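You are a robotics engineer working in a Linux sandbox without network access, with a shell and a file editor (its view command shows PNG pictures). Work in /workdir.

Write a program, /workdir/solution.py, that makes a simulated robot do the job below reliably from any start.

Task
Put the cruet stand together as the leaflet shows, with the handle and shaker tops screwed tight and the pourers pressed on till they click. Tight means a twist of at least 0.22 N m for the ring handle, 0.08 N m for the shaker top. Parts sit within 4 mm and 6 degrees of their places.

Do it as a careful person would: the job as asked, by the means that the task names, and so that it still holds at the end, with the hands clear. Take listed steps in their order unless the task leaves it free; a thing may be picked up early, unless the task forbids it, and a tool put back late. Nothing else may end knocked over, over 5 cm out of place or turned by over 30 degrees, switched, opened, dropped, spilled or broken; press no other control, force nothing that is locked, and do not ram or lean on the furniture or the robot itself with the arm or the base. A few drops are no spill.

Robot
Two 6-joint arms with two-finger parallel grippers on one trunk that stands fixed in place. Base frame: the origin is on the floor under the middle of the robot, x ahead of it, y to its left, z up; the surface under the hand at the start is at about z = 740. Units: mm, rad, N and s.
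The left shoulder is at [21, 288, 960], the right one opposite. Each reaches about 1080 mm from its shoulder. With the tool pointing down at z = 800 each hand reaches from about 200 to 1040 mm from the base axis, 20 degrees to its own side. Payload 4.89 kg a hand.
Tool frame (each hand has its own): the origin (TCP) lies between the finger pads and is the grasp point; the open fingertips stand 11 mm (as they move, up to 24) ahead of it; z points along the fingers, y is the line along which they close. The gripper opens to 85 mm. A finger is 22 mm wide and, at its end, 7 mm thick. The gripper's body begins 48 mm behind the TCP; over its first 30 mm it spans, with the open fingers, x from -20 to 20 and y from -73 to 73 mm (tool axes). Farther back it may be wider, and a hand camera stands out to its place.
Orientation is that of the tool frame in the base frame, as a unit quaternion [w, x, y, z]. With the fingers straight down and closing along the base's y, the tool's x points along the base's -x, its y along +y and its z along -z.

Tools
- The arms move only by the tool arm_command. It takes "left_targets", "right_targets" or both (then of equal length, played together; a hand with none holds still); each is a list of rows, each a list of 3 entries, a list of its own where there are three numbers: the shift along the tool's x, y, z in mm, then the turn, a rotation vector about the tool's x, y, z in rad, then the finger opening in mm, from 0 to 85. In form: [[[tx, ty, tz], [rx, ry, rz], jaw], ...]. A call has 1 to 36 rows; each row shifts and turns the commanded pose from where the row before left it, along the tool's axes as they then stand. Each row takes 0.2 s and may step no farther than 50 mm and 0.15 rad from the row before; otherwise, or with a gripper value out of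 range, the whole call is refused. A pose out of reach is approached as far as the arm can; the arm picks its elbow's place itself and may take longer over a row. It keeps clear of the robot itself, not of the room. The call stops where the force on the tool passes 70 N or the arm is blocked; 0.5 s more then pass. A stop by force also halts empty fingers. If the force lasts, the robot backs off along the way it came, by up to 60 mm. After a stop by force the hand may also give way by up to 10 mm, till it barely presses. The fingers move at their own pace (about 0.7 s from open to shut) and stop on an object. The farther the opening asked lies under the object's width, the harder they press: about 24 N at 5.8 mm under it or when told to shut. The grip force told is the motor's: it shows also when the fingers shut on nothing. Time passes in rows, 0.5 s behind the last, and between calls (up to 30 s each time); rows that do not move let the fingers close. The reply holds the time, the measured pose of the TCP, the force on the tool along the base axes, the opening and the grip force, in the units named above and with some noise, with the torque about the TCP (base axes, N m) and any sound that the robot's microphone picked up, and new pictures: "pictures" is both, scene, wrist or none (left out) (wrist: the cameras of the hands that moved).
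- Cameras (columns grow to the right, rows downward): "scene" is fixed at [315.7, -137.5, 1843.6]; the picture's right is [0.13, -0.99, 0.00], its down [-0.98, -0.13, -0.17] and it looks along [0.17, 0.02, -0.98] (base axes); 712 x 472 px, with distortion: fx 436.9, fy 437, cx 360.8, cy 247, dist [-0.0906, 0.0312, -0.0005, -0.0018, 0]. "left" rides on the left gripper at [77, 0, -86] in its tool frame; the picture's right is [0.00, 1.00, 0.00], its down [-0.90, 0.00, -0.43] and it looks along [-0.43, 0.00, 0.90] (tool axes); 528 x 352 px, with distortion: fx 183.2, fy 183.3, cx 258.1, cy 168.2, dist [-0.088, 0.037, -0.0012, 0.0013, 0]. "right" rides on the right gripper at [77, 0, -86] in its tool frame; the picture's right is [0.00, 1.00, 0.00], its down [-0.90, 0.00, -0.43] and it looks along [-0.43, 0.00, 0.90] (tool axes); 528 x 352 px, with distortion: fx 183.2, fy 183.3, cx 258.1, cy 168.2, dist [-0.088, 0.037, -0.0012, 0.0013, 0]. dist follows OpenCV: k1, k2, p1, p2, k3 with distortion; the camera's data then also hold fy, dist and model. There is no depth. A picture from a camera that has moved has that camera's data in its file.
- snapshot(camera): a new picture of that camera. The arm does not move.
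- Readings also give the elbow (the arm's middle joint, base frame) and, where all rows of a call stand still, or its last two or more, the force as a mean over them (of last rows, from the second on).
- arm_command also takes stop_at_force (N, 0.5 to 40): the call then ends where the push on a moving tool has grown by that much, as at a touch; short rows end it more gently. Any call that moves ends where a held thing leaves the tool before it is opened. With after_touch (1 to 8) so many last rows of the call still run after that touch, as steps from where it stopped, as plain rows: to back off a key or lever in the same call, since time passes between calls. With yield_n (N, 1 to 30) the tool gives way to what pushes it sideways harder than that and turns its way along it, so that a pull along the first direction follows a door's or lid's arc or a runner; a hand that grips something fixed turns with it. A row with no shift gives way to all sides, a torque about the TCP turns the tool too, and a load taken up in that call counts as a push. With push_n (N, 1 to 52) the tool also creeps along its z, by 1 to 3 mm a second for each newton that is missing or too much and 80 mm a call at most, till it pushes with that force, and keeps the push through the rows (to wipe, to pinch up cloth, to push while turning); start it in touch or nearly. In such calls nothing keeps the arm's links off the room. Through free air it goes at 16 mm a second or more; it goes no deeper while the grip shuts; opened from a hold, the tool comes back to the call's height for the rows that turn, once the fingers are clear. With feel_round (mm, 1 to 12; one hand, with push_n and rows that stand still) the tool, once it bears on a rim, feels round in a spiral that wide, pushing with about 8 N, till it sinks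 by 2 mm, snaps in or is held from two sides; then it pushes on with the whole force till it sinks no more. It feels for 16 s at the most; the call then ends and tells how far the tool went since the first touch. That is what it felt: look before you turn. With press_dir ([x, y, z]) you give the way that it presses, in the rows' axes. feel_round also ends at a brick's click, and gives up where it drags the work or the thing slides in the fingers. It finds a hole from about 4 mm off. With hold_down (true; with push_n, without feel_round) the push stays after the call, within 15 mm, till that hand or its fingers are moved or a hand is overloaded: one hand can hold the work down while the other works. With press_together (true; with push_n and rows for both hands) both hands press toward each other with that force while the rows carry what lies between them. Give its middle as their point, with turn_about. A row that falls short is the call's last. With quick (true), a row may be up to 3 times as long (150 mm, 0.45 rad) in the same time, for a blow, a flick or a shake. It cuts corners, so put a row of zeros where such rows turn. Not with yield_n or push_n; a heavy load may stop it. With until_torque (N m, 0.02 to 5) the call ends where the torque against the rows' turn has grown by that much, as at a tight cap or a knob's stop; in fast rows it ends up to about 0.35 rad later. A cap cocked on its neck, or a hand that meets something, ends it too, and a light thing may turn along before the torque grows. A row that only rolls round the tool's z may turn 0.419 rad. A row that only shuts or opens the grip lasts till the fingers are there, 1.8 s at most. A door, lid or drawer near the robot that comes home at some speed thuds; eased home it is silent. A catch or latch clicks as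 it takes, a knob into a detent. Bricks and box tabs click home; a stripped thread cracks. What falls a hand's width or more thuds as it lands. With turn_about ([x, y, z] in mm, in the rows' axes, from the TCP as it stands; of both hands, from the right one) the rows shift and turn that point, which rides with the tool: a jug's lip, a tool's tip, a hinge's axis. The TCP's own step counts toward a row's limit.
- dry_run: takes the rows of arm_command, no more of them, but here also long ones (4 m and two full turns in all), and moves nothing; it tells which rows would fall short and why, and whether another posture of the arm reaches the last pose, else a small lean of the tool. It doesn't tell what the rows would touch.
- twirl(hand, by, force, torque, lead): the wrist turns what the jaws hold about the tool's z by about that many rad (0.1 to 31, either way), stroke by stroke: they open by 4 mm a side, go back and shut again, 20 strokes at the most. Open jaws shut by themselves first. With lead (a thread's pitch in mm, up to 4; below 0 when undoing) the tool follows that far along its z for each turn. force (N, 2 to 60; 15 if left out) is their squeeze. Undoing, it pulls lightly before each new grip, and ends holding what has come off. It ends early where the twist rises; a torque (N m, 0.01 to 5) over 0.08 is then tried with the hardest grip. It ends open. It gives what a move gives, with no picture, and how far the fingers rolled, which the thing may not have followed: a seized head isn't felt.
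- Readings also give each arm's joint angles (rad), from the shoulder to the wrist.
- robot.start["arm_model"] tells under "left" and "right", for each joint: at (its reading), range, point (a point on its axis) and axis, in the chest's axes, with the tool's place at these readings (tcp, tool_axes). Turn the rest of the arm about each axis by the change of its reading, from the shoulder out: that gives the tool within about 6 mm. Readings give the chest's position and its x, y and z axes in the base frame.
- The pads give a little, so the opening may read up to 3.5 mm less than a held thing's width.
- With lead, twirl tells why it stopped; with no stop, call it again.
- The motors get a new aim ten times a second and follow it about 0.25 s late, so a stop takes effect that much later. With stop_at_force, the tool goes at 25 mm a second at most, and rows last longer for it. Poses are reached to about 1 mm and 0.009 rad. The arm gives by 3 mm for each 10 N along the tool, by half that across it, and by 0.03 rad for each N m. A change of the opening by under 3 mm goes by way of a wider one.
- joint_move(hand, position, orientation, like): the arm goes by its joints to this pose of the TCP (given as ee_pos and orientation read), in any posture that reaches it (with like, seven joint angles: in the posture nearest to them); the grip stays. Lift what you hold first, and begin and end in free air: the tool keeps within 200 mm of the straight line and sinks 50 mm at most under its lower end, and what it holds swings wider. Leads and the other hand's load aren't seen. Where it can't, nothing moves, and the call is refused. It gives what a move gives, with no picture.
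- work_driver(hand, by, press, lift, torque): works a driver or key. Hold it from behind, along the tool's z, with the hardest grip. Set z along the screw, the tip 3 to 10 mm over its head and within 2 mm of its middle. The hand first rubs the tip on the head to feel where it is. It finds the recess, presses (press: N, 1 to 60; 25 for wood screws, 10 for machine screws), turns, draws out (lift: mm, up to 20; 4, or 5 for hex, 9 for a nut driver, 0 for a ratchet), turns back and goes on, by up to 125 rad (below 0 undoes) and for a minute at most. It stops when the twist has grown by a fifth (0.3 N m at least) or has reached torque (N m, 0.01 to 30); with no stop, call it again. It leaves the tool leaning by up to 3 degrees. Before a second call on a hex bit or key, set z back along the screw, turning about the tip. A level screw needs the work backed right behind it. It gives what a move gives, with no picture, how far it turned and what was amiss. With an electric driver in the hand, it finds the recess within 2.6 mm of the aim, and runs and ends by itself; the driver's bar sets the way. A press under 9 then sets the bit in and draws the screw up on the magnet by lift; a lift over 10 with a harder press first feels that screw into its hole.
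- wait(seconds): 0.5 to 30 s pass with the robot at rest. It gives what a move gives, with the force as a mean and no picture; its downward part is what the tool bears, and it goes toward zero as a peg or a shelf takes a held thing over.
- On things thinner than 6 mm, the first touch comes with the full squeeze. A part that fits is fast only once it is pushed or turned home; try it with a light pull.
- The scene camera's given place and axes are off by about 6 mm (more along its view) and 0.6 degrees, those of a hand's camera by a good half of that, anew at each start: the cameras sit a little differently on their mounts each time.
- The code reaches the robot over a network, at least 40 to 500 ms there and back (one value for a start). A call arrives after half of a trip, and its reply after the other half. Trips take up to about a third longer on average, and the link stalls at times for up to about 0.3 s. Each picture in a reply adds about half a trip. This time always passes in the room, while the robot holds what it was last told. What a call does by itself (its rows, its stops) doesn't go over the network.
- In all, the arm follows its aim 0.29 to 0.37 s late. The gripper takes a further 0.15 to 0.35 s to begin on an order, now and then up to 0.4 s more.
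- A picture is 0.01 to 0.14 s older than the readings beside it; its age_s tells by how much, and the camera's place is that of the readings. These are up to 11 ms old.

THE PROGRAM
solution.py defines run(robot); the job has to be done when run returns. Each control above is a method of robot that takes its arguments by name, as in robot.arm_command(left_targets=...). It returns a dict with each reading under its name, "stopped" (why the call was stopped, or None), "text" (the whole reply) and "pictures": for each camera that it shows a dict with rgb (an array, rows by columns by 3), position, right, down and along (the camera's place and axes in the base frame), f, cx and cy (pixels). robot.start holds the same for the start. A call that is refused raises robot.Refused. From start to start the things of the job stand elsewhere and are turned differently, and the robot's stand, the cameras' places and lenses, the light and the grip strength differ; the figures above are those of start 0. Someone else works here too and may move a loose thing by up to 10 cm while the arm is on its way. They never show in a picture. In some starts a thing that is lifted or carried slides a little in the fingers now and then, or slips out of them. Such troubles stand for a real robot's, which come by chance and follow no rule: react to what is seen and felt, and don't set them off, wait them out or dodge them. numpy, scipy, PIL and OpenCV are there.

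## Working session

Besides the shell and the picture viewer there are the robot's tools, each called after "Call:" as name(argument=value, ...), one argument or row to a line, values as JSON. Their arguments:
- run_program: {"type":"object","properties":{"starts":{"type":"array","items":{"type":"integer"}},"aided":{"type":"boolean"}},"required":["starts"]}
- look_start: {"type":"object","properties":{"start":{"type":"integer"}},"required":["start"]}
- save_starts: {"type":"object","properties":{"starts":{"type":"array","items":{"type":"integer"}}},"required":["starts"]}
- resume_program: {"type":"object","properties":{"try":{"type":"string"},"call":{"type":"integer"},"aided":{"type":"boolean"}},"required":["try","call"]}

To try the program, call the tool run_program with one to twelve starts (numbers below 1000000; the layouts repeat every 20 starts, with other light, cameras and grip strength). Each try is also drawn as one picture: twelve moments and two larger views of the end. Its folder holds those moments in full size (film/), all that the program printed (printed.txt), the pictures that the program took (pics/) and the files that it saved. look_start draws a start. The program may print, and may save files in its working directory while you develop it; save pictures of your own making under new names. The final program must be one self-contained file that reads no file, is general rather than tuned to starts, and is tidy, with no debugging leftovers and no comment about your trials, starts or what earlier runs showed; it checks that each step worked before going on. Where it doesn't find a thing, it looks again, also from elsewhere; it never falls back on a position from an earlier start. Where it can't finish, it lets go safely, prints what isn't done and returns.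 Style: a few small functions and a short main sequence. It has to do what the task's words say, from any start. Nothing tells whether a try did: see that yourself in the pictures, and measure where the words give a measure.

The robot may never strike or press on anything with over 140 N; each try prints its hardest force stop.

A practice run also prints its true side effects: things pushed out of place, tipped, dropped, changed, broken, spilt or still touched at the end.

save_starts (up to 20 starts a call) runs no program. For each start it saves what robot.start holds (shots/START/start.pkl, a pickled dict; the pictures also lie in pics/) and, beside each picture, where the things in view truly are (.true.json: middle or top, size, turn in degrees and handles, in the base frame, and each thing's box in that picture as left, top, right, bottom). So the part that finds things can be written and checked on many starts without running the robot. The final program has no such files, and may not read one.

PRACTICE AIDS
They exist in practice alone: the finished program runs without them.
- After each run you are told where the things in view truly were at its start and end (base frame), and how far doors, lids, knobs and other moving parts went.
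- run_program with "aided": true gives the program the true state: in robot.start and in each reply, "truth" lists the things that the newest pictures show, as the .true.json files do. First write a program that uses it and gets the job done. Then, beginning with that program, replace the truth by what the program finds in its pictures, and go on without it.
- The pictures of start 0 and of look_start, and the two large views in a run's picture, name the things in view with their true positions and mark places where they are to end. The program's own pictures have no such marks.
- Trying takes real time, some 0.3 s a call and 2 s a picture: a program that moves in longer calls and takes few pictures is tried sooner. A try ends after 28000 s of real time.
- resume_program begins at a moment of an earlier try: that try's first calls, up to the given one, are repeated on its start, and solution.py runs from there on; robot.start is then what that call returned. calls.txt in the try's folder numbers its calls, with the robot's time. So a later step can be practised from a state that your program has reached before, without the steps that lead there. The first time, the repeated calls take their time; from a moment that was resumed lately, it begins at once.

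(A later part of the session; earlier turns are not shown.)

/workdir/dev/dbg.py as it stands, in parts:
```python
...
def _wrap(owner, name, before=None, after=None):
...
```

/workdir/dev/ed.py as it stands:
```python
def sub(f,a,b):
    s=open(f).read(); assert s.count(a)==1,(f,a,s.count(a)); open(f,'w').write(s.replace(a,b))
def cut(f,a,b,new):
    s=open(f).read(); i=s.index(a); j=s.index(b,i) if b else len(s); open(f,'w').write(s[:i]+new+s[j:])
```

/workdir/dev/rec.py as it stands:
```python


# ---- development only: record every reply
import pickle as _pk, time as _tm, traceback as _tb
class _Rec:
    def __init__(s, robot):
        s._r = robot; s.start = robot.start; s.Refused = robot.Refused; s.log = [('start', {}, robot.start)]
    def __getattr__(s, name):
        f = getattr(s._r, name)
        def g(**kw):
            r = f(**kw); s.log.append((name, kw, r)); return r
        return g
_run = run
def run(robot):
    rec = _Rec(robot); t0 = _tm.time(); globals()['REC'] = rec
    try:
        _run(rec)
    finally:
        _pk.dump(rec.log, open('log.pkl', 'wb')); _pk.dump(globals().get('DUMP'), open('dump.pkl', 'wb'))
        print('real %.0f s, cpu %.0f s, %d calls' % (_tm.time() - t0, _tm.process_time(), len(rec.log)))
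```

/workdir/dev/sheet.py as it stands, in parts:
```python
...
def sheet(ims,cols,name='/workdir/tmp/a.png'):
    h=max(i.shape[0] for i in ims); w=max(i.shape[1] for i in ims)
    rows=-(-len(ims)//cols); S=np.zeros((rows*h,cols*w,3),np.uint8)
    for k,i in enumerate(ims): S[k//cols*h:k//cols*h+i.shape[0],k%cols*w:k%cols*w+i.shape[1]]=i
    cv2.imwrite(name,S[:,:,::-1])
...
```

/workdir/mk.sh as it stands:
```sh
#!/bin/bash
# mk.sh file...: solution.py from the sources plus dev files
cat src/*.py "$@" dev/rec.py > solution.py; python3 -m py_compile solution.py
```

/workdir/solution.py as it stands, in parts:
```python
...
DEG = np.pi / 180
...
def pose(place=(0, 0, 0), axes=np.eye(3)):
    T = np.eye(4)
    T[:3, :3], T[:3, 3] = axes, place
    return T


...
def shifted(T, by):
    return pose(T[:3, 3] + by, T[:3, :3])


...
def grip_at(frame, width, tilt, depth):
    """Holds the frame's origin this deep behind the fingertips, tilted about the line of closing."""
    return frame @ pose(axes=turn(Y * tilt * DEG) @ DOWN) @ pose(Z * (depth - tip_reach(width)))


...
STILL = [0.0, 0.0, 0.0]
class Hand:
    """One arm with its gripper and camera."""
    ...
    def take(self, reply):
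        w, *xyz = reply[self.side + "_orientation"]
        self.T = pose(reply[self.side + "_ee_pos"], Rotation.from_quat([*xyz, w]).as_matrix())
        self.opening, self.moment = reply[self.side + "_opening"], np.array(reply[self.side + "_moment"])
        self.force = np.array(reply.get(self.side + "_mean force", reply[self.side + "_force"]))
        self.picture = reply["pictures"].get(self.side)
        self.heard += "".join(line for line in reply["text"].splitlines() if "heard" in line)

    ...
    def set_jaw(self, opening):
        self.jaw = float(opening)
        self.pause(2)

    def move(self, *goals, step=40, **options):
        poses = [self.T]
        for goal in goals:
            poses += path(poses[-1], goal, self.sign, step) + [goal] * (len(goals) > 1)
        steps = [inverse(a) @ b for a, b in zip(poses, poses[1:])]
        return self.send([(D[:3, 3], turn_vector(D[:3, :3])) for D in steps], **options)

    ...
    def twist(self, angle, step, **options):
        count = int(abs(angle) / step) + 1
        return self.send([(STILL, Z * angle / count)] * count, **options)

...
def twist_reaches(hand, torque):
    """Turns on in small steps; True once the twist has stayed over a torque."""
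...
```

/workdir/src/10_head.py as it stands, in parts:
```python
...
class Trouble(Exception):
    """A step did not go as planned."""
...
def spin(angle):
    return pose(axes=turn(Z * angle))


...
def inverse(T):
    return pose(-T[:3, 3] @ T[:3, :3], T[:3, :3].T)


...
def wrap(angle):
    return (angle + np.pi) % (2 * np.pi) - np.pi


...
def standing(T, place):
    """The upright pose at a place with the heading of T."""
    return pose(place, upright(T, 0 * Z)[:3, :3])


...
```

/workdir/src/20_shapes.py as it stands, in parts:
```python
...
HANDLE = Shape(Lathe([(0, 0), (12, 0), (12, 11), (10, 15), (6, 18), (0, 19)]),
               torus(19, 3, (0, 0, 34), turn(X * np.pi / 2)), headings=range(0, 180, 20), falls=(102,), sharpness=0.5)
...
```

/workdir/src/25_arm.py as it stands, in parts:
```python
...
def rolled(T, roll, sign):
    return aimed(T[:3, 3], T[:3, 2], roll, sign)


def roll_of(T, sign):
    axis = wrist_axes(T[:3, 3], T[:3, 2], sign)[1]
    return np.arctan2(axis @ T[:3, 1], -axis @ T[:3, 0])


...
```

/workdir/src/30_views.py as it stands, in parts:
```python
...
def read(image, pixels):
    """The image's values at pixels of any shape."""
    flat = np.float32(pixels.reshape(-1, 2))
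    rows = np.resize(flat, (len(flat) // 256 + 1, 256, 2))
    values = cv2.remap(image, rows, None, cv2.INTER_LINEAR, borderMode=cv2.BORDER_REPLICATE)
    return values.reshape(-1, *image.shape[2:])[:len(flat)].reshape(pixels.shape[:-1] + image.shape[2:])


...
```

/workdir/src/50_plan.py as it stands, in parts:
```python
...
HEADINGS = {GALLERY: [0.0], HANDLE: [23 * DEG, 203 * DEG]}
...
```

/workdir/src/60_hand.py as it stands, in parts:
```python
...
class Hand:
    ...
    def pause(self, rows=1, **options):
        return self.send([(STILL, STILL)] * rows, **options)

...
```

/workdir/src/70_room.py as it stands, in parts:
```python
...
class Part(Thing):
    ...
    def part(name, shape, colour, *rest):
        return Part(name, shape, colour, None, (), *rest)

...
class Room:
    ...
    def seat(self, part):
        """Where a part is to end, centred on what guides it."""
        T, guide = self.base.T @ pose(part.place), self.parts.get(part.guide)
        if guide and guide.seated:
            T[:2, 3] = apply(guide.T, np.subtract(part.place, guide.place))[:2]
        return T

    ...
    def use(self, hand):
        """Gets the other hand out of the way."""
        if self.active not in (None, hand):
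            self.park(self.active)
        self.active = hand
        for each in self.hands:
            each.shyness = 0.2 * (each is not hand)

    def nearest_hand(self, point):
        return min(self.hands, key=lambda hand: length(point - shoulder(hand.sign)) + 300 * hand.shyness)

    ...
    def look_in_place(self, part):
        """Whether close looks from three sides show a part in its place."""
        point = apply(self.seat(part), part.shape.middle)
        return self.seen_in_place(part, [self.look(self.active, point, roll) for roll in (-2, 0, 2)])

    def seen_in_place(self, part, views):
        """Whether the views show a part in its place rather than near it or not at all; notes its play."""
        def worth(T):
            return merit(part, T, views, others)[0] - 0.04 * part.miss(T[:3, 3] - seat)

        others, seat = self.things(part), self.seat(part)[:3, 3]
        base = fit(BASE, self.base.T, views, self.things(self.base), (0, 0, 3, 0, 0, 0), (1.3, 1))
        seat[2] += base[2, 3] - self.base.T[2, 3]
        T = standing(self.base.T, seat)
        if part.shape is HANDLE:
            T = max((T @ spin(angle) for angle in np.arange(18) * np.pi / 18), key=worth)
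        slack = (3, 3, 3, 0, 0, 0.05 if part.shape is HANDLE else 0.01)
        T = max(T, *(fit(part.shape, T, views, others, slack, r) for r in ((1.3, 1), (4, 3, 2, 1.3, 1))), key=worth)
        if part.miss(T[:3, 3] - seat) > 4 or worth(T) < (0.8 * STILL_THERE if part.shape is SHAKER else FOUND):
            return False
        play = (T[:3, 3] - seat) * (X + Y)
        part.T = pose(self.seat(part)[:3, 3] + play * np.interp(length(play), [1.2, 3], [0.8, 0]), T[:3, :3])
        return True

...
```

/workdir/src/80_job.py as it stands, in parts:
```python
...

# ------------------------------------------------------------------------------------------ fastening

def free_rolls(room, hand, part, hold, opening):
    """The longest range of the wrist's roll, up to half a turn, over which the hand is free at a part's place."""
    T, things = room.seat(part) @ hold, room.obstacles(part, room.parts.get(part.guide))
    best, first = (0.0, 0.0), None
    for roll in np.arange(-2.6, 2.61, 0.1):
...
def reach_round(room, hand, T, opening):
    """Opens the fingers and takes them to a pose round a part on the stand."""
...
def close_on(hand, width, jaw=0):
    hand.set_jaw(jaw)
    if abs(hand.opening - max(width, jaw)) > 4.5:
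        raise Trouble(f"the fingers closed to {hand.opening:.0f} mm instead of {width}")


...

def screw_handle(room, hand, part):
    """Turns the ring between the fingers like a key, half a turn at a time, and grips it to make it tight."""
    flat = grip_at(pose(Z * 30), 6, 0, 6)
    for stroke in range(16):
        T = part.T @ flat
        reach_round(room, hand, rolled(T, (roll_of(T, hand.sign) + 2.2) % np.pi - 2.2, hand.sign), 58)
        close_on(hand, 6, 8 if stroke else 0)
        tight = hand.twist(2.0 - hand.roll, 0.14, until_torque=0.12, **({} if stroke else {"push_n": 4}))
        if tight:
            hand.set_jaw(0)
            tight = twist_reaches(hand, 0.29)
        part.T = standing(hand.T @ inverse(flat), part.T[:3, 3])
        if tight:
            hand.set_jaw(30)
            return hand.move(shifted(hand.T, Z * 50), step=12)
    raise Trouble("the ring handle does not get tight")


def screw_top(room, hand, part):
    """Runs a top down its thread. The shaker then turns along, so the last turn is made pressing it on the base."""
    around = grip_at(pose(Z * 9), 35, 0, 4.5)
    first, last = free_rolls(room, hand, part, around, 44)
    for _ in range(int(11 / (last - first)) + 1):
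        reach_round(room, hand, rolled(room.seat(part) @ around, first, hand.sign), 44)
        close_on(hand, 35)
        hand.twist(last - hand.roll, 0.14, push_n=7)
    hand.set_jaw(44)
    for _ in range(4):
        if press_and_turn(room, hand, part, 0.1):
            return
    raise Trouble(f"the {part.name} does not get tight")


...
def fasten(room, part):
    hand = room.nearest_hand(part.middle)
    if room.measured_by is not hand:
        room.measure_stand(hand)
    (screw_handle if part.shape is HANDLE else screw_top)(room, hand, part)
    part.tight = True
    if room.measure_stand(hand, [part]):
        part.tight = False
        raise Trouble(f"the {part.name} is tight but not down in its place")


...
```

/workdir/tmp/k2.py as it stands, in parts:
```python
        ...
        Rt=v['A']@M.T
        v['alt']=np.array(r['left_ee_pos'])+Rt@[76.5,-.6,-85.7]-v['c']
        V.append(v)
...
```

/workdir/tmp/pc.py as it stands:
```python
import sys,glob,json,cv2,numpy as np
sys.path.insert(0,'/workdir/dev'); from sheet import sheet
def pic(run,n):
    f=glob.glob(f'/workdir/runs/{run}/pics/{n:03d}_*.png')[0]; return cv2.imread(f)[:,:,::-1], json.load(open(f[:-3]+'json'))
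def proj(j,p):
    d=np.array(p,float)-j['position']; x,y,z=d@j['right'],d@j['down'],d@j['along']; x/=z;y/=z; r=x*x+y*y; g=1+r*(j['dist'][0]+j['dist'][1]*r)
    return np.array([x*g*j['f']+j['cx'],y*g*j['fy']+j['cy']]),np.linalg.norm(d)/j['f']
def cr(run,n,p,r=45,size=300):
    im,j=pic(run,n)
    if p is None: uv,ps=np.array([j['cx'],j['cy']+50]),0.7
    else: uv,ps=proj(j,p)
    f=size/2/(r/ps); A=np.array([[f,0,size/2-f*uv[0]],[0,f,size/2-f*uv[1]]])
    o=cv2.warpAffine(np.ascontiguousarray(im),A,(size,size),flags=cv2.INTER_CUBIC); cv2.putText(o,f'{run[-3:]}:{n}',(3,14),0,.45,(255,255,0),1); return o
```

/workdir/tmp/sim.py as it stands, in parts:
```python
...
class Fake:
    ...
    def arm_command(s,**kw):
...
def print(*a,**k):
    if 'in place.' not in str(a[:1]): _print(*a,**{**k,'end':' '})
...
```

Call:
resume_program(
  try="029_start410",
  call=319,
  aided=true,
)

```text
start 410: the program ran to its end; ended at 905 s after 20 calls; force stops 0; side effects: cruet handle is still touched; picture: runs/030_start410/film.png
truly, at the start (base frame, mm): marble cruet base middle [736.0, 150.0, 816.0], turned -90.0 degrees; ring gallery middle [784.0, 448.0, 754.0], turned -21.0 degrees; wooden stem middle [865.0, 340.0, 791.0], turned -87.0 degrees; cork coaster middle [853.0, 282.0, 749.0], turned 61.0 degrees; green oil cruet middle [555.0, -46.0, 791.0], turned -97.0 degrees; cork coaster middle [610.0, 393.0, 751.0], turned 115.0 degrees; red vinegar cruet middle [885.0, -11.0, 800.0], turned -166.0 degrees; white salt shaker middle [541.0, -176.0, 775.0], turned -65.0 degrees; black pepper shaker middle [755.0, -72.0, 784.0], turned -178.0 degrees; yellow mustard pot middle [929.0, -126.0, 771.0], turned 177.0 degrees; blue pot liner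 middle [642.0, -311.0, 772.0], turned -146.0 degrees; yellow pot lid middle [864.0, 77.0, 754.0], turned 36.0 degrees; ring handle middle [851.0, 170.0, 768.0], turned 118.0 degrees; green pourer middle [572.0, 181.0, 760.0], turned -150.0 degrees; red pourer middle [635.0, 212.0, 760.0], turned 179.0 degrees; shaker top middle [626.0, -247.0, 747.0], turned 77.0 degrees
truly, at the end (base frame, mm): marble cruet base middle [736.0, 150.0, 816.0], turned -90.0 degrees; ring gallery middle [734.0, 151.0, 793.0], turned -90.0 degrees; wooden stem middle [760.0, 150.0, 840.0], turned -133.0 degrees; cork coaster middle [760.0, 98.0, 764.0], turned 94.0 degrees; green oil cruet middle [555.0, -46.0, 791.0], turned -97.0 degrees; cork coaster middle [760.0, 202.0, 764.0], turned 72.0 degrees; red vinegar cruet middle [885.0, -11.0, 800.0], turned -166.0 degrees; white salt shaker middle [541.0, -176.0, 775.0], turned -65.0 degrees; black pepper shaker middle [755.0, -72.0, 784.0], turned -178.0 degrees; yellow mustard pot middle [929.0, -126.0, 771.0], turned 177.0 degrees; blue pot liner middle [642.0, -311.0, 772.0], turned -146.0 degrees; yellow pot lid middle [864.0, 77.0, 754.0], turned 36.0 degrees; ring handle middle [761.0, 150.0, 913.0], turned -100.0 degrees; green pourer middle [572.0, 181.0, 760.0], turned -150.0 degrees; red pourer middle [635.0, 212.0, 760.0], turned 179.0 degrees; shaker top middle [626.0, -247.0, 747.0], turned 77.0 degrees
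start tcp [760.7 150.1 930.4] head 54.7 roll 2.00 open 58.2 F [-0.11 -0.31 -0.02] M [-0.01  0.02  0.05] | ring ([761.0, 150.0, 913.0], -118.0, 0) base -90.0
closed tcp [760.7 150.1 930.4] head 54.7 roll 2.00 open 5.6 F [-0.12  0.07 -0.14] M [-0.03 -0.03 -0.04] | ring ([761.0, 150.0, 913.0], -126.0, 0) base -90.0
closed tcp [760.7 150.1 930.4] head 54.7 roll 2.00 open 5.6 F [-0.2  -0.08 -0.05] M [-0.02 -0.01 -0.04] | ring ([761.0, 150.0, 913.0], -125.0, 0) base -90.0
open tcp [760.8 150.1 930.5] head 54.7 roll 2.00 open 39.9 F [-0.21  0.12 -0.07] M [ 0.    0.01 -0.02] | ring ([761.0, 150.0, 913.0], -125.0, 0) base -90.0
aligned tcp [760.8 150.1 930.5] head 54.7 roll 2.00 open 39.9 F [0.08 0.04 0.04] M [ 0.    0.01 -0.01] | ring ([761.0, 150.0, 913.0], -125.0, 0) base -90.0
closed tcp [760.7 150.1 930.5] head 55.2 roll 1.99 open 5.1 F [-0.46  0.11 -0.13] M [0.   0.01 0.04] | ring ([761.0, 150.0, 913.0], -125.0, 0) base -90.0
ccw tcp [760.7 150.1 930.5] head 63.5 roll 1.84 open 5.1 F [-0.06  0.05  0.07] M [ 0.03  0.01 -0.01] | ring ([761.0, 150.0, 913.0], -117.0, 0) base -90.0
ccw tcp [760.7 150.1 930.5] head 72.2 roll 1.69 open 5.6 F [-1.9  -2.44 -0.24] M [-0.02 -0.01 -0.02] | ring ([761.0, 150.0, 913.0], -108.0, 0) base -90.0
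ccw tcp [760.7 150.1 930.6] head 80.4 roll 1.55 open 5.6 F [-0.4  -0.39 -3.16] M [ 0.   -0.05  0.03] | ring ([761.0, 150.0, 913.0], -100.0, 0) base -90.0
True
lift tcp [760.7 150.1 930.6] head 80.4 roll 1.55 open 5.6 F [-0.3  -0.07  0.23] M [ 0.03  0.04 -0.01] | ring ([761.0, 150.0, 913.0], -100.0, 0) base -90.0
True
lift tcp [760.7 150.1 930.6] head 80.4 roll 1.55 open 5.6 F [-0.22 -0.13  0.22] M [ 0.03 -0.04 -0.02] | ring ([761.0, 150.0, 913.0], -100.0, 0) base -90.0
```

```bash
cd /workdir; sed -n '240,316p' runs/029_start410/calls.txt | awk '{printf "%s:%.1f ",$1,$2-p; p=$2}'; echo; sed -n '270,275p' runs/029_start410/calls.txt; ls runs/030_start410/pics | tail -12 | tr '\n' ' '
```

```text
240:632.2 241:1.9 242:4.2 243:2.1 244:6.6 245:1.2 246:6.8 247:1.2 248:2.2 249:4.9 250:1.2 251:1.5 252:4.8 253:2.0 254:2.4 255:3.1 256:1.2 257:2.4 258:1.2 259:2.4 260:1.2 261:3.0 262:2.3 263:2.2 264:5.9 265:2.0 266:6.7 267:1.2 268:6.5 269:2.0 270:3.2 271:1.2 272:2.2 273:1.3 274:1.6 275:1.8 276:3.7 277:2.2 278:6.7 279:1.2 280:6.6 281:1.9 282:3.0 283:2.4 284:1.2 285:1.8 286:1.8 287:3.7 288:2.3 289:6.7 290:1.2 291:6.6 292:1.8 293:3.2 294:1.3 295:2.2 296:1.2 297:1.6 298:1.9 299:3.7 300:2.0 301:6.7 302:1.2 303:8.9 304:1.2 305:2.0 306:3.0 307:2.4 308:6.4 309:2.5 310:3.2 311:1.2 312:1.2 313:2.3 314:5.6 315:2.2 316:3.2 
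270 721.7 s arm_command
271 722.9 s arm_command
272 725.1 s arm_command
273 726.4 s arm_command
274 728.0 s arm_command
275 729.8 s arm_command
387_left.json 387_left.png 387_scene.json 387_scene.png 389_left.json 389_left.png 389_scene.json 389_scene.png 391_left.json 391_left.png 391_scene.json 391_scene.png 
```

Call:
resume_program(
  try="029_start410",
  call=271,
  aided=true,
)

```text
start 410: the program ran to its end; ended at 760 s after 20 calls; force stops 0; side effects: cruet handle is still touched; picture: runs/031_start410/film.png
truly, at the start (base frame, mm): marble cruet base middle [736.0, 150.0, 816.0], turned -90.0 degrees; ring gallery middle [784.0, 448.0, 754.0], turned -21.0 degrees; wooden stem middle [865.0, 340.0, 791.0], turned -87.0 degrees; cork coaster middle [853.0, 282.0, 749.0], turned 61.0 degrees; green oil cruet middle [555.0, -46.0, 791.0], turned -97.0 degrees; cork coaster middle [610.0, 393.0, 751.0], turned 115.0 degrees; red vinegar cruet middle [885.0, -11.0, 800.0], turned -166.0 degrees; white salt shaker middle [541.0, -176.0, 775.0], turned -65.0 degrees; black pepper shaker middle [755.0, -72.0, 784.0], turned -178.0 degrees; yellow mustard pot middle [929.0, -126.0, 771.0], turned 177.0 degrees; blue pot liner middle [642.0, -311.0, 772.0], turned -146.0 degrees; yellow pot lid middle [864.0, 77.0, 754.0], turned 36.0 degrees; ring handle middle [851.0, 170.0, 768.0], turned 118.0 degrees; green pourer middle [572.0, 181.0, 760.0], turned -150.0 degrees; red pourer middle [635.0, 212.0, 760.0], turned 179.0 degrees; shaker top middle [626.0, -247.0, 747.0], turned 77.0 degrees
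truly, at the end (base frame, mm): marble cruet base middle [736.0, 150.0, 816.0], turned -90.0 degrees; ring gallery middle [734.0, 151.0, 793.0], turned -90.0 degrees; wooden stem middle [760.0, 150.0, 840.0], turned -133.0 degrees; cork coaster middle [760.0, 98.0, 764.0], turned 94.0 degrees; green oil cruet middle [555.0, -46.0, 791.0], turned -97.0 degrees; cork coaster middle [760.0, 202.0, 764.0], turned 72.0 degrees; red vinegar cruet middle [885.0, -11.0, 800.0], turned -166.0 degrees; white salt shaker middle [541.0, -176.0, 775.0], turned -65.0 degrees; black pepper shaker middle [755.0, -72.0, 784.0], turned -178.0 degrees; yellow mustard pot middle [929.0, -126.0, 771.0], turned 177.0 degrees; blue pot liner middle [642.0, -311.0, 772.0], turned -146.0 degrees; yellow pot lid middle [864.0, 77.0, 754.0], turned 36.0 degrees; ring handle middle [760.0, 150.0, 921.0], turned 110.0 degrees; green pourer middle [572.0, 181.0, 760.0], turned -150.0 degrees; red pourer middle [635.0, 212.0, 760.0], turned 179.0 degrees; shaker top middle [626.0, -247.0, 747.0], turned 77.0 degrees
start tcp [761.5 149.2 930.4] head 130.7 roll 0.67 open 58.5 F [-0.05 -0.2  -0.2 ] M [ 0.04  0.   -0.03] | ring ([761.0, 150.0, 915.0], 107.0, 0) base -90.0
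closed tcp [761.  148.3 930.6] head 129.8 roll 0.68 open 14.0 F [-1.99 -1.83 -0.01] M [-0.01  0.03 -0.53] | ring ([761.0, 150.0, 915.0], 110.0, 0) base -90.0
closed tcp [761.  148.4 930.6] head 129.8 roll 0.68 open 14.0 F [-1.68 -1.96 -0.11] M [ 0.02  0.01 -0.53] | ring ([761.0, 150.0, 915.0], 110.0, 0) base -90.0
open tcp [761.8 149.5 930.5] head 130.8 roll 0.67 open 40.1 F [0.04 0.21 0.24] M [-0.02  0.   -0.03] | ring ([761.0, 150.0, 915.0], 110.0, 0) base -90.0
aligned tcp [761.8 149.5 930.6] head 110.1 roll 1.03 open 40.1 F [ 0.18 -0.01 -0.17] M [ 0.01  0.01 -0.01] | ring ([761.0, 150.0, 915.0], 110.0, 0) base -90.0
closed tcp [761.  149.2 930.7] head 110.0 roll 1.03 open 5.8 F [-2.27  0.22  0.33] M [ 0.03  0.01 -0.05] | ring ([761.0, 150.0, 915.0], 110.0, 0) base -90.0
ccw tcp [760.9 149.2 930.7] head 110.1 roll 1.03 open 5.8 F [-0.34  0.03 -0.04] M [ 0.01  0.   -0.12] | ring ([761.0, 150.0, 915.0], 110.0, 0) base -90.0
ccw tcp [760.9 149.2 930.8] head 110.2 roll 1.03 open 5.8 F [0.18 0.21 0.07] M [ 0.09  0.06 -0.14] | ring ([761.0, 150.0, 915.0], 110.0, 0) base -90.0
ccw tcp [760.9 149.3 930.8] head 110.2 roll 1.03 open 5.8 F [0.07 0.39 0.  ] M [ 0.01  0.01 -0.11] | ring ([761.0, 150.0, 915.0], 110.0, 0) base -90.0
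False
lift tcp [760.9 149.  932.9] head 110.4 roll 1.02 open 5.6 F [ 0.16  0.01 -0.58] M [-0.01  0.   -0.02] | ring ([761.0, 150.0, 917.0], 110.0, 0) base -90.0
False
lift tcp [761.  149.1 936.9] head 110.4 roll 1.02 open 5.6 F [ 0.07  0.08 -0.19] M [-0.01  0.04  0.04] | ring ([760.0, 150.0, 921.0], 110.0, 0) base -90.0
```

```bash
cd /workdir; cat > dev/ex13.py <<'EOF'


def run(robot):
    for s in ('left', 'right'):
        robot.start['pictures'].setdefault(s, dict(position=[0, 0, 0], right=X, down=Y, along=Z))
    hand = Hand(robot, 'left'); hand.jaw = hand.opening
    def state(tag):
        r = robot.arm_command(left_targets=[[STILL, STILL, hand.jaw]] * 2, pictures='wrist'); hand.take(r)
        ts = {t['name']: t for t in r['truth']}; h = ts.get('ring handle'); b = ts.get('marble cruet base')
        head = np.degrees(np.arctan2(hand.T[1, 0], hand.T[0, 0]))
        print(tag, 'z %.1f head %.1f' % (hand.T[2, 3], head), 'o', hand.opening, 'Fz', hand.force[2], 'Mz', hand.moment[2], '|', h and (h['centre'][2], h['yaw'], h['tilt']), hand.heard); hand.heard = ''
        return h, head
    def back():
        r = hand.twist(-0.6, 0.05, until_torque=0.1); state('back %s' % r)
    def lift(d):
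        r = hand.move(shifted(hand.T, Z * d), step=1, stop_at_force=5); state('lift %s' % r)
    h, head = state('start')
    hand.twist((head - 107) * DEG, 0.14); hand.set_jaw(0); state('closed')
    lift(4); hand.twist(-10 * DEG, 0.14); state('turned'); lift(-6); back()
    hand.twist(8 * DEG, 0.14); state('cw'); lift(4); 
    if hand.T[2, 3] > 933: lift(-6)
    back()
    hand.twist(25 * DEG, 0.14); state('cw'); lift(4)
    if hand.T[2, 3] > 933: lift(-6)
    back()
    lift(2.5); hand.twist(15 * DEG, 0.14); state('turned'); lift(-5); back()
    lift(4); hand.twist(15 * DEG, 0.14); state('turned'); lift(-6); back()
    flat = grip_at(pose(Z * 30), 6, 0, 6)
    for stroke in range(16):
        tight = hand.twist(2.0 - hand.roll, 0.14, until_torque=0.12, **({} if stroke else {"push_n": 4}))
        if tight:
            hand.set_jaw(0); print(twist_reaches(hand, 0.29)); state('tight'); hand.set_jaw(30); state('open'); break
        hand.set_jaw(58); hand.twist(-np.pi, 0.3); hand.set_jaw(8)
EOF
cat src/*.py dev/ex13.py > solution.py; python3 -m py_compile solution.py
```

```text
(no output)
```

Call:
resume_program(
  try="029_start410",
  call=271,
  aided=true,
)

```text
start 410: the program ran to its end; ended at 922 s after 85 calls; force stops 0; side effects: none; picture: runs/032_start410/film.png
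truly, at the start (base frame, mm): marble cruet base middle [736.0, 150.0, 816.0], turned -90.0 degrees; ring gallery middle [784.0, 448.0, 754.0], turned -21.0 degrees; wooden stem middle [865.0, 340.0, 791.0], turned -87.0 degrees; cork coaster middle [853.0, 282.0, 749.0], turned 61.0 degrees; green oil cruet middle [555.0, -46.0, 791.0], turned -97.0 degrees; cork coaster middle [610.0, 393.0, 751.0], turned 115.0 degrees; red vinegar cruet middle [885.0, -11.0, 800.0], turned -166.0 degrees; white salt shaker middle [541.0, -176.0, 775.0], turned -65.0 degrees; black pepper shaker middle [755.0, -72.0, 784.0], turned -178.0 degrees; yellow mustard pot middle [929.0, -126.0, 771.0], turned 177.0 degrees; blue pot liner middle [642.0, -311.0, 772.0], turned -146.0 degrees; yellow pot lid middle [864.0, 77.0, 754.0], turned 36.0 degrees; ring handle middle [851.0, 170.0, 768.0], turned 118.0 degrees; green pourer middle [572.0, 181.0, 760.0], turned -150.0 degrees; red pourer middle [635.0, 212.0, 760.0], turned 179.0 degrees; shaker top middle [626.0, -247.0, 747.0], turned 77.0 degrees
truly, at the end (base frame, mm): marble cruet base middle [736.0, 150.0, 816.0], turned -90.0 degrees; ring gallery middle [735.0, 150.0, 793.0], turned -90.0 degrees; wooden stem middle [760.0, 149.0, 840.0], turned -133.0 degrees; cork coaster middle [760.0, 98.0, 764.0], turned 94.0 degrees; green oil cruet middle [555.0, -46.0, 791.0], turned -97.0 degrees; cork coaster middle [761.0, 202.0, 764.0], turned 72.0 degrees; red vinegar cruet middle [885.0, -11.0, 800.0], turned -166.0 degrees; white salt shaker middle [541.0, -176.0, 775.0], turned -65.0 degrees; black pepper shaker middle [755.0, -72.0, 784.0], turned -178.0 degrees; yellow mustard pot middle [929.0, -126.0, 771.0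], turned 177.0 degrees; blue pot liner middle [642.0, -311.0, 772.0], turned -146.0 degrees; yellow pot lid middle [864.0, 77.0, 754.0], turned 36.0 degrees; ring handle middle [761.0, 150.0, 911.0], turned 133.0 degrees; green pourer middle [572.0, 181.0, 760.0], turned -150.0 degrees; red pourer middle [635.0, 212.0, 760.0], turned 179.0 degrees; shaker top middle [626.0, -247.0, 747.0], turned 77.0 degrees
start z 930.4 head 130.7 o 58.5 Fz -0.21 Mz -0.03 | (915.0, 107.0, 0) 
closed z 930.6 head 106.9 o 5.8 Fz -0.11 Mz 0.02 | (915.0, 107.0, 0) 
lift True z 930.6 head 106.9 o 5.8 Fz 0.1 Mz 0.0 | (915.0, 107.0, 0) 
turned z 930.6 head 116.9 o 5.8 Fz 0.13 Mz 0.01 | (915.0, 117.0, 0) 
lift True z 930.6 head 116.9 o 5.8 Fz -0.03 Mz -0.01 | (915.0, 117.0, 0) 
back False z 930.6 head 151.3 o 5.8 Fz 2.61 Mz -0.01 | (915.0, 151.0, 0) 
cw z 930.7 head 143.3 o 5.8 Fz 2.5 Mz -0.01 | (915.0, 143.0, 0) 
lift False z 934.5 head 143.3 o 5.8 Fz -0.69 Mz 0.02 | (919.0, 143.0, 0) 
lift False z 930.4 head 143.3 o 5.8 Fz 3.83 Mz 0.02 | (915.0, 143.0, 0) 
back False z 930.4 head 177.7 o 5.8 Fz 4.07 Mz -0.02 | (915.0, 178.0, 0) 
cw z 930.4 head 152.7 o 5.8 Fz 4.07 Mz 0.03 | (915.0, 153.0, 0) 
lift True z 930.4 head 152.7 o 5.8 Fz -0.33 Mz 0.0 | (915.0, 153.0, 0) 
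back False z 930.5 head -173.1 o 5.8 Fz -0.2 Mz 0.01 | (915.0, -173.0, 0) 
lift False z 931.8 head -173.1 o 5.8 Fz -0.51 Mz 0.01 | (916.0, -173.0, 0) 
turned z 931.6 head 171.9 o 5.8 Fz -0.13 Mz 0.04 | (916.0, 172.0, 0) 
lift True z 930.6 head 171.9 o 5.8 Fz 0.15 Mz 0.0 | (915.0, 172.0, 0) 
back True z 930.7 head 174.8 o 5.8 Fz 0.04 Mz -0.06 | (915.0, 175.0, 0) 
lift True z 930.7 head 175.0 o 5.8 Fz -0.16 Mz 0.01 | (915.0, 175.0, 0) 
turned z 930.7 head 160.3 o 5.8 Fz -0.02 Mz 0.03 | (915.0, 160.0, 0) 
lift True z 930.7 head 160.3 o 5.8 Fz 0.36 Mz -0.01 | (915.0, 160.0, 0) 
back True z 930.7 head 161.0 o 5.6 Fz 0.13 Mz -0.05 | (915.0, 161.0, 0) 
True
tight z 928.7 head 131.9 o 6.4 Fz 0.28 Mz 0.29 | (911.0, 134.0, 0) 
open z 928.8 head 131.3 o 30.1 Fz -0.12 Mz -0.02 | (911.0, 133.0, 0)
```

```bash
cd /workdir; python3 - <<'EOF'
exec(open('/workdir/dev/ed.py').read())
sub('src/70_room.py','''        T = standing(self.base.T, seat)
        if part.shape is HANDLE:
            T = max((T @ spin(angle) for angle in np.arange(18) * np.pi / 18), key=worth)
        slack = (3, 3, 3, 0, 0, 0.05 if part.shape is HANDLE else 0.01)
''','''        T, turning = standing(part.T if part.tight else self.base.T, seat), part.shape is HANDLE and not part.tight
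        if turning:
            T = max((T @ spin(angle) for angle in np.arange(18) * np.pi / 18), key=worth)
        slack = (3, 3, 3, 0, 0, 0.05 if turning else 0.01)
''')
cut('src/80_job.py','def screw_handle(','def screw_top(','''def grip_ring(room, hand, part, jaw):
    """Closes the fingers flat on the handle's ring, with the wrist well back."""
    T = part.T @ ON_RING
    reach_round(room, hand, rolled(T, (roll_of(T, hand.sign) + 2.2) % np.pi - 2.2, hand.sign), 58)
    close_on(hand, 6, jaw)


def true_up(room, hand, part):
    """Where the handle has met its thread at the wrong heading, lifts it off and presses it on anew."""
    if not room.look_in_place(part):
        raise Trouble("the ring handle is not seen on its post")
    wanted, now = (roll_of(T @ ON_RING, hand.sign) for T in (room.seat(part) @ spin(HEADINGS[HANDLE][0]), part.T))
    miss = wrap(2 * (wanted - now)) / 2
    if abs(miss) > 2.5 * DEG:
        grip_ring(room, hand, part, 0)
        roll = hand.roll + miss
        hand.twist(-0.12, 0.04, until_torque=0.1)
        if not hand.move(shifted(hand.T, Z * 4), step=1, stop_at_force=10):
            hand.twist(roll + np.pi * (roll < -2.7) - hand.roll, 0.1)
            hand.move(shifted(hand.T, -Z * 9), step=1, stop_at_force=8)
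        part.T = standing(hand.T @ inverse(ON_RING), part.T[:3, 3])


def screw_handle(room, hand, part):
    """Turns the ring between the fingers like a key, half a turn at a time, and grips it to make it tight."""
    true_up(room, hand, part)
    for stroke in range(16):
        grip_ring(room, hand, part, 8 if stroke else 0)
        tight = hand.twist(2.0 - hand.roll, 0.14, until_torque=0.12, **({} if stroke else {"push_n": 6}))
        if tight:
            hand.set_jaw(0)
            tight = twist_reaches(hand, 0.29)
        part.T = standing(hand.T @ inverse(ON_RING), part.T[:3, 3])
        if tight:
            hand.set_jaw(30)
            return hand.move(shifted(hand.T, Z * 50), step=12)
    raise Trouble("the ring handle does not get tight")


''')
sub('src/80_job.py','''- fastening

def free_rolls''','''- fastening

ON_RING = grip_at(pose(Z * 30), 6, 0, 6)


def free_rolls''')
sub('src/80_job.py','''    hand = room.nearest_hand(part.middle)
    if room.measured_by is not hand:''','''    hand = room.nearest_hand(part.middle)
    room.use(hand)
    if room.measured_by is not hand:''')
EOF
cat dev/ed.py; grep -n "def screw_top" -B3 -A3 src/80_job.py
python3 - <<'EOF'
exec(open('/workdir/tmp/pc.py').read())
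ims=[]
for n in (60,63,65,69,77,80,88,90,93):
    im=pic('029_start407',n)[0].copy(); cv2.putText(im,str(n),(3,14),0,.5,(255,255,0),1); ims.append(im)
sheet(ims,3)
EOF
```

```text
def sub(f,a,b):
    s=open(f).read(); assert s.count(a)==1,(f,a,s.count(a)); open(f,'w').write(s.replace(a,b))
def cut(f,a,b,new):
    s=open(f).read(); i=s.index(a); j=s.index(b,i) if b else len(s); open(f,'w').write(s[:i]+new+s[j:])
254-    raise Trouble("the ring handle does not get tight")
255-
256-
257:def screw_top(room, hand, part):
258-    """Runs a top down its thread. The shaker then turns along, so the last turn is made pressing it on the base."""
259-    around = grip_at(pose(Z * 9), 35, 0, 4.5)
260-    first, last = free_rolls(room, hand, part, around, 44)
```

View /workdir/tmp/a.png

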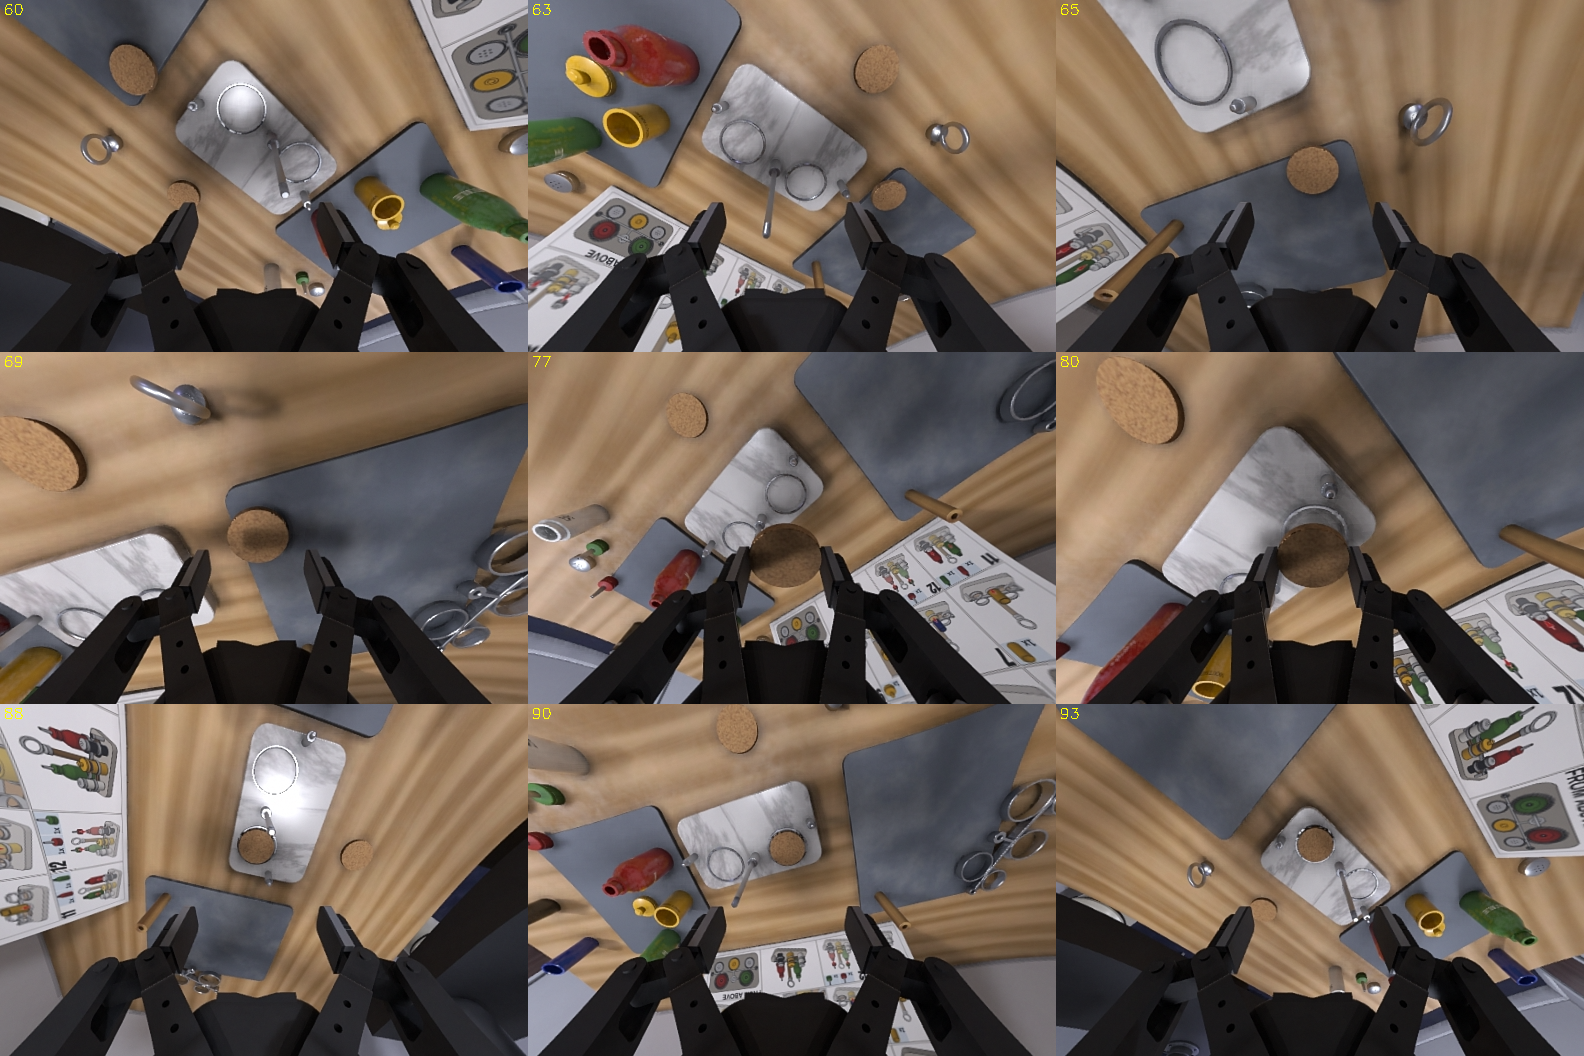

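```bash
cd /workdir; cat > dev/handle2.py <<'EOF'


# ---- development only: stop after the handle; put it on at a wrong heading
def to_do(room): return [p for p in list(room.parts.values())[2:5] if not p.done]
_put_in = put_in
def put_in(room, part, plan):
    if part.shape is HANDLE:
        off = [0, 5, -5, 12, -12, 30, -30, 70, -80][int(abs(REC.start['left_ee_pos'][0]) * 10) % 9] * DEG
        r = roll_of(room.seat(part) @ spin(plan.twist) @ plan.hold, plan.hand.sign)
        off = -off if abs(r - off) > 2.6 else off
        plan.twist += off; print('OFFSET %.0f' % (off / DEG))
    return _put_in(room, part, plan)
def _ring(tag, room, part):
    for _, _, r in REC.log[::-1][:12]:
        ts = {t['name']: t for t in r.get('truth') or []}
        if 'ring handle' in ts and 'marble cruet base' in ts:
            true = (ts['ring handle']['yaw'] - ts['marble cruet base']['yaw'] + 90) % 180 - 90
            D = inverse(room.base.T) @ part.T
            return print(tag, 'true %.0f believed %.1f' % (true, (np.degrees(np.arctan2(D[1, 0], D[0, 0])) + 90) % 180 - 90))
_wrap(Room, 'look_in_place', lambda room, part: part.shape is HANDLE and _ring('far', room, part), lambda r, room, part: part.shape is HANDLE and _ring('close %s' % r, room, part))
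def _after(r, room, hand, part):
    hand.pause(pictures='wrist'); _ring('trued', room, part)
_wrap(_G, 'true_up', None, _after)
_wrap(_G, 'fasten', None, lambda r, room, part: _ring('end', room, part))
EOF
./mk.sh dev/dbg.py dev/handle2.py
```

```text
(no output)
```

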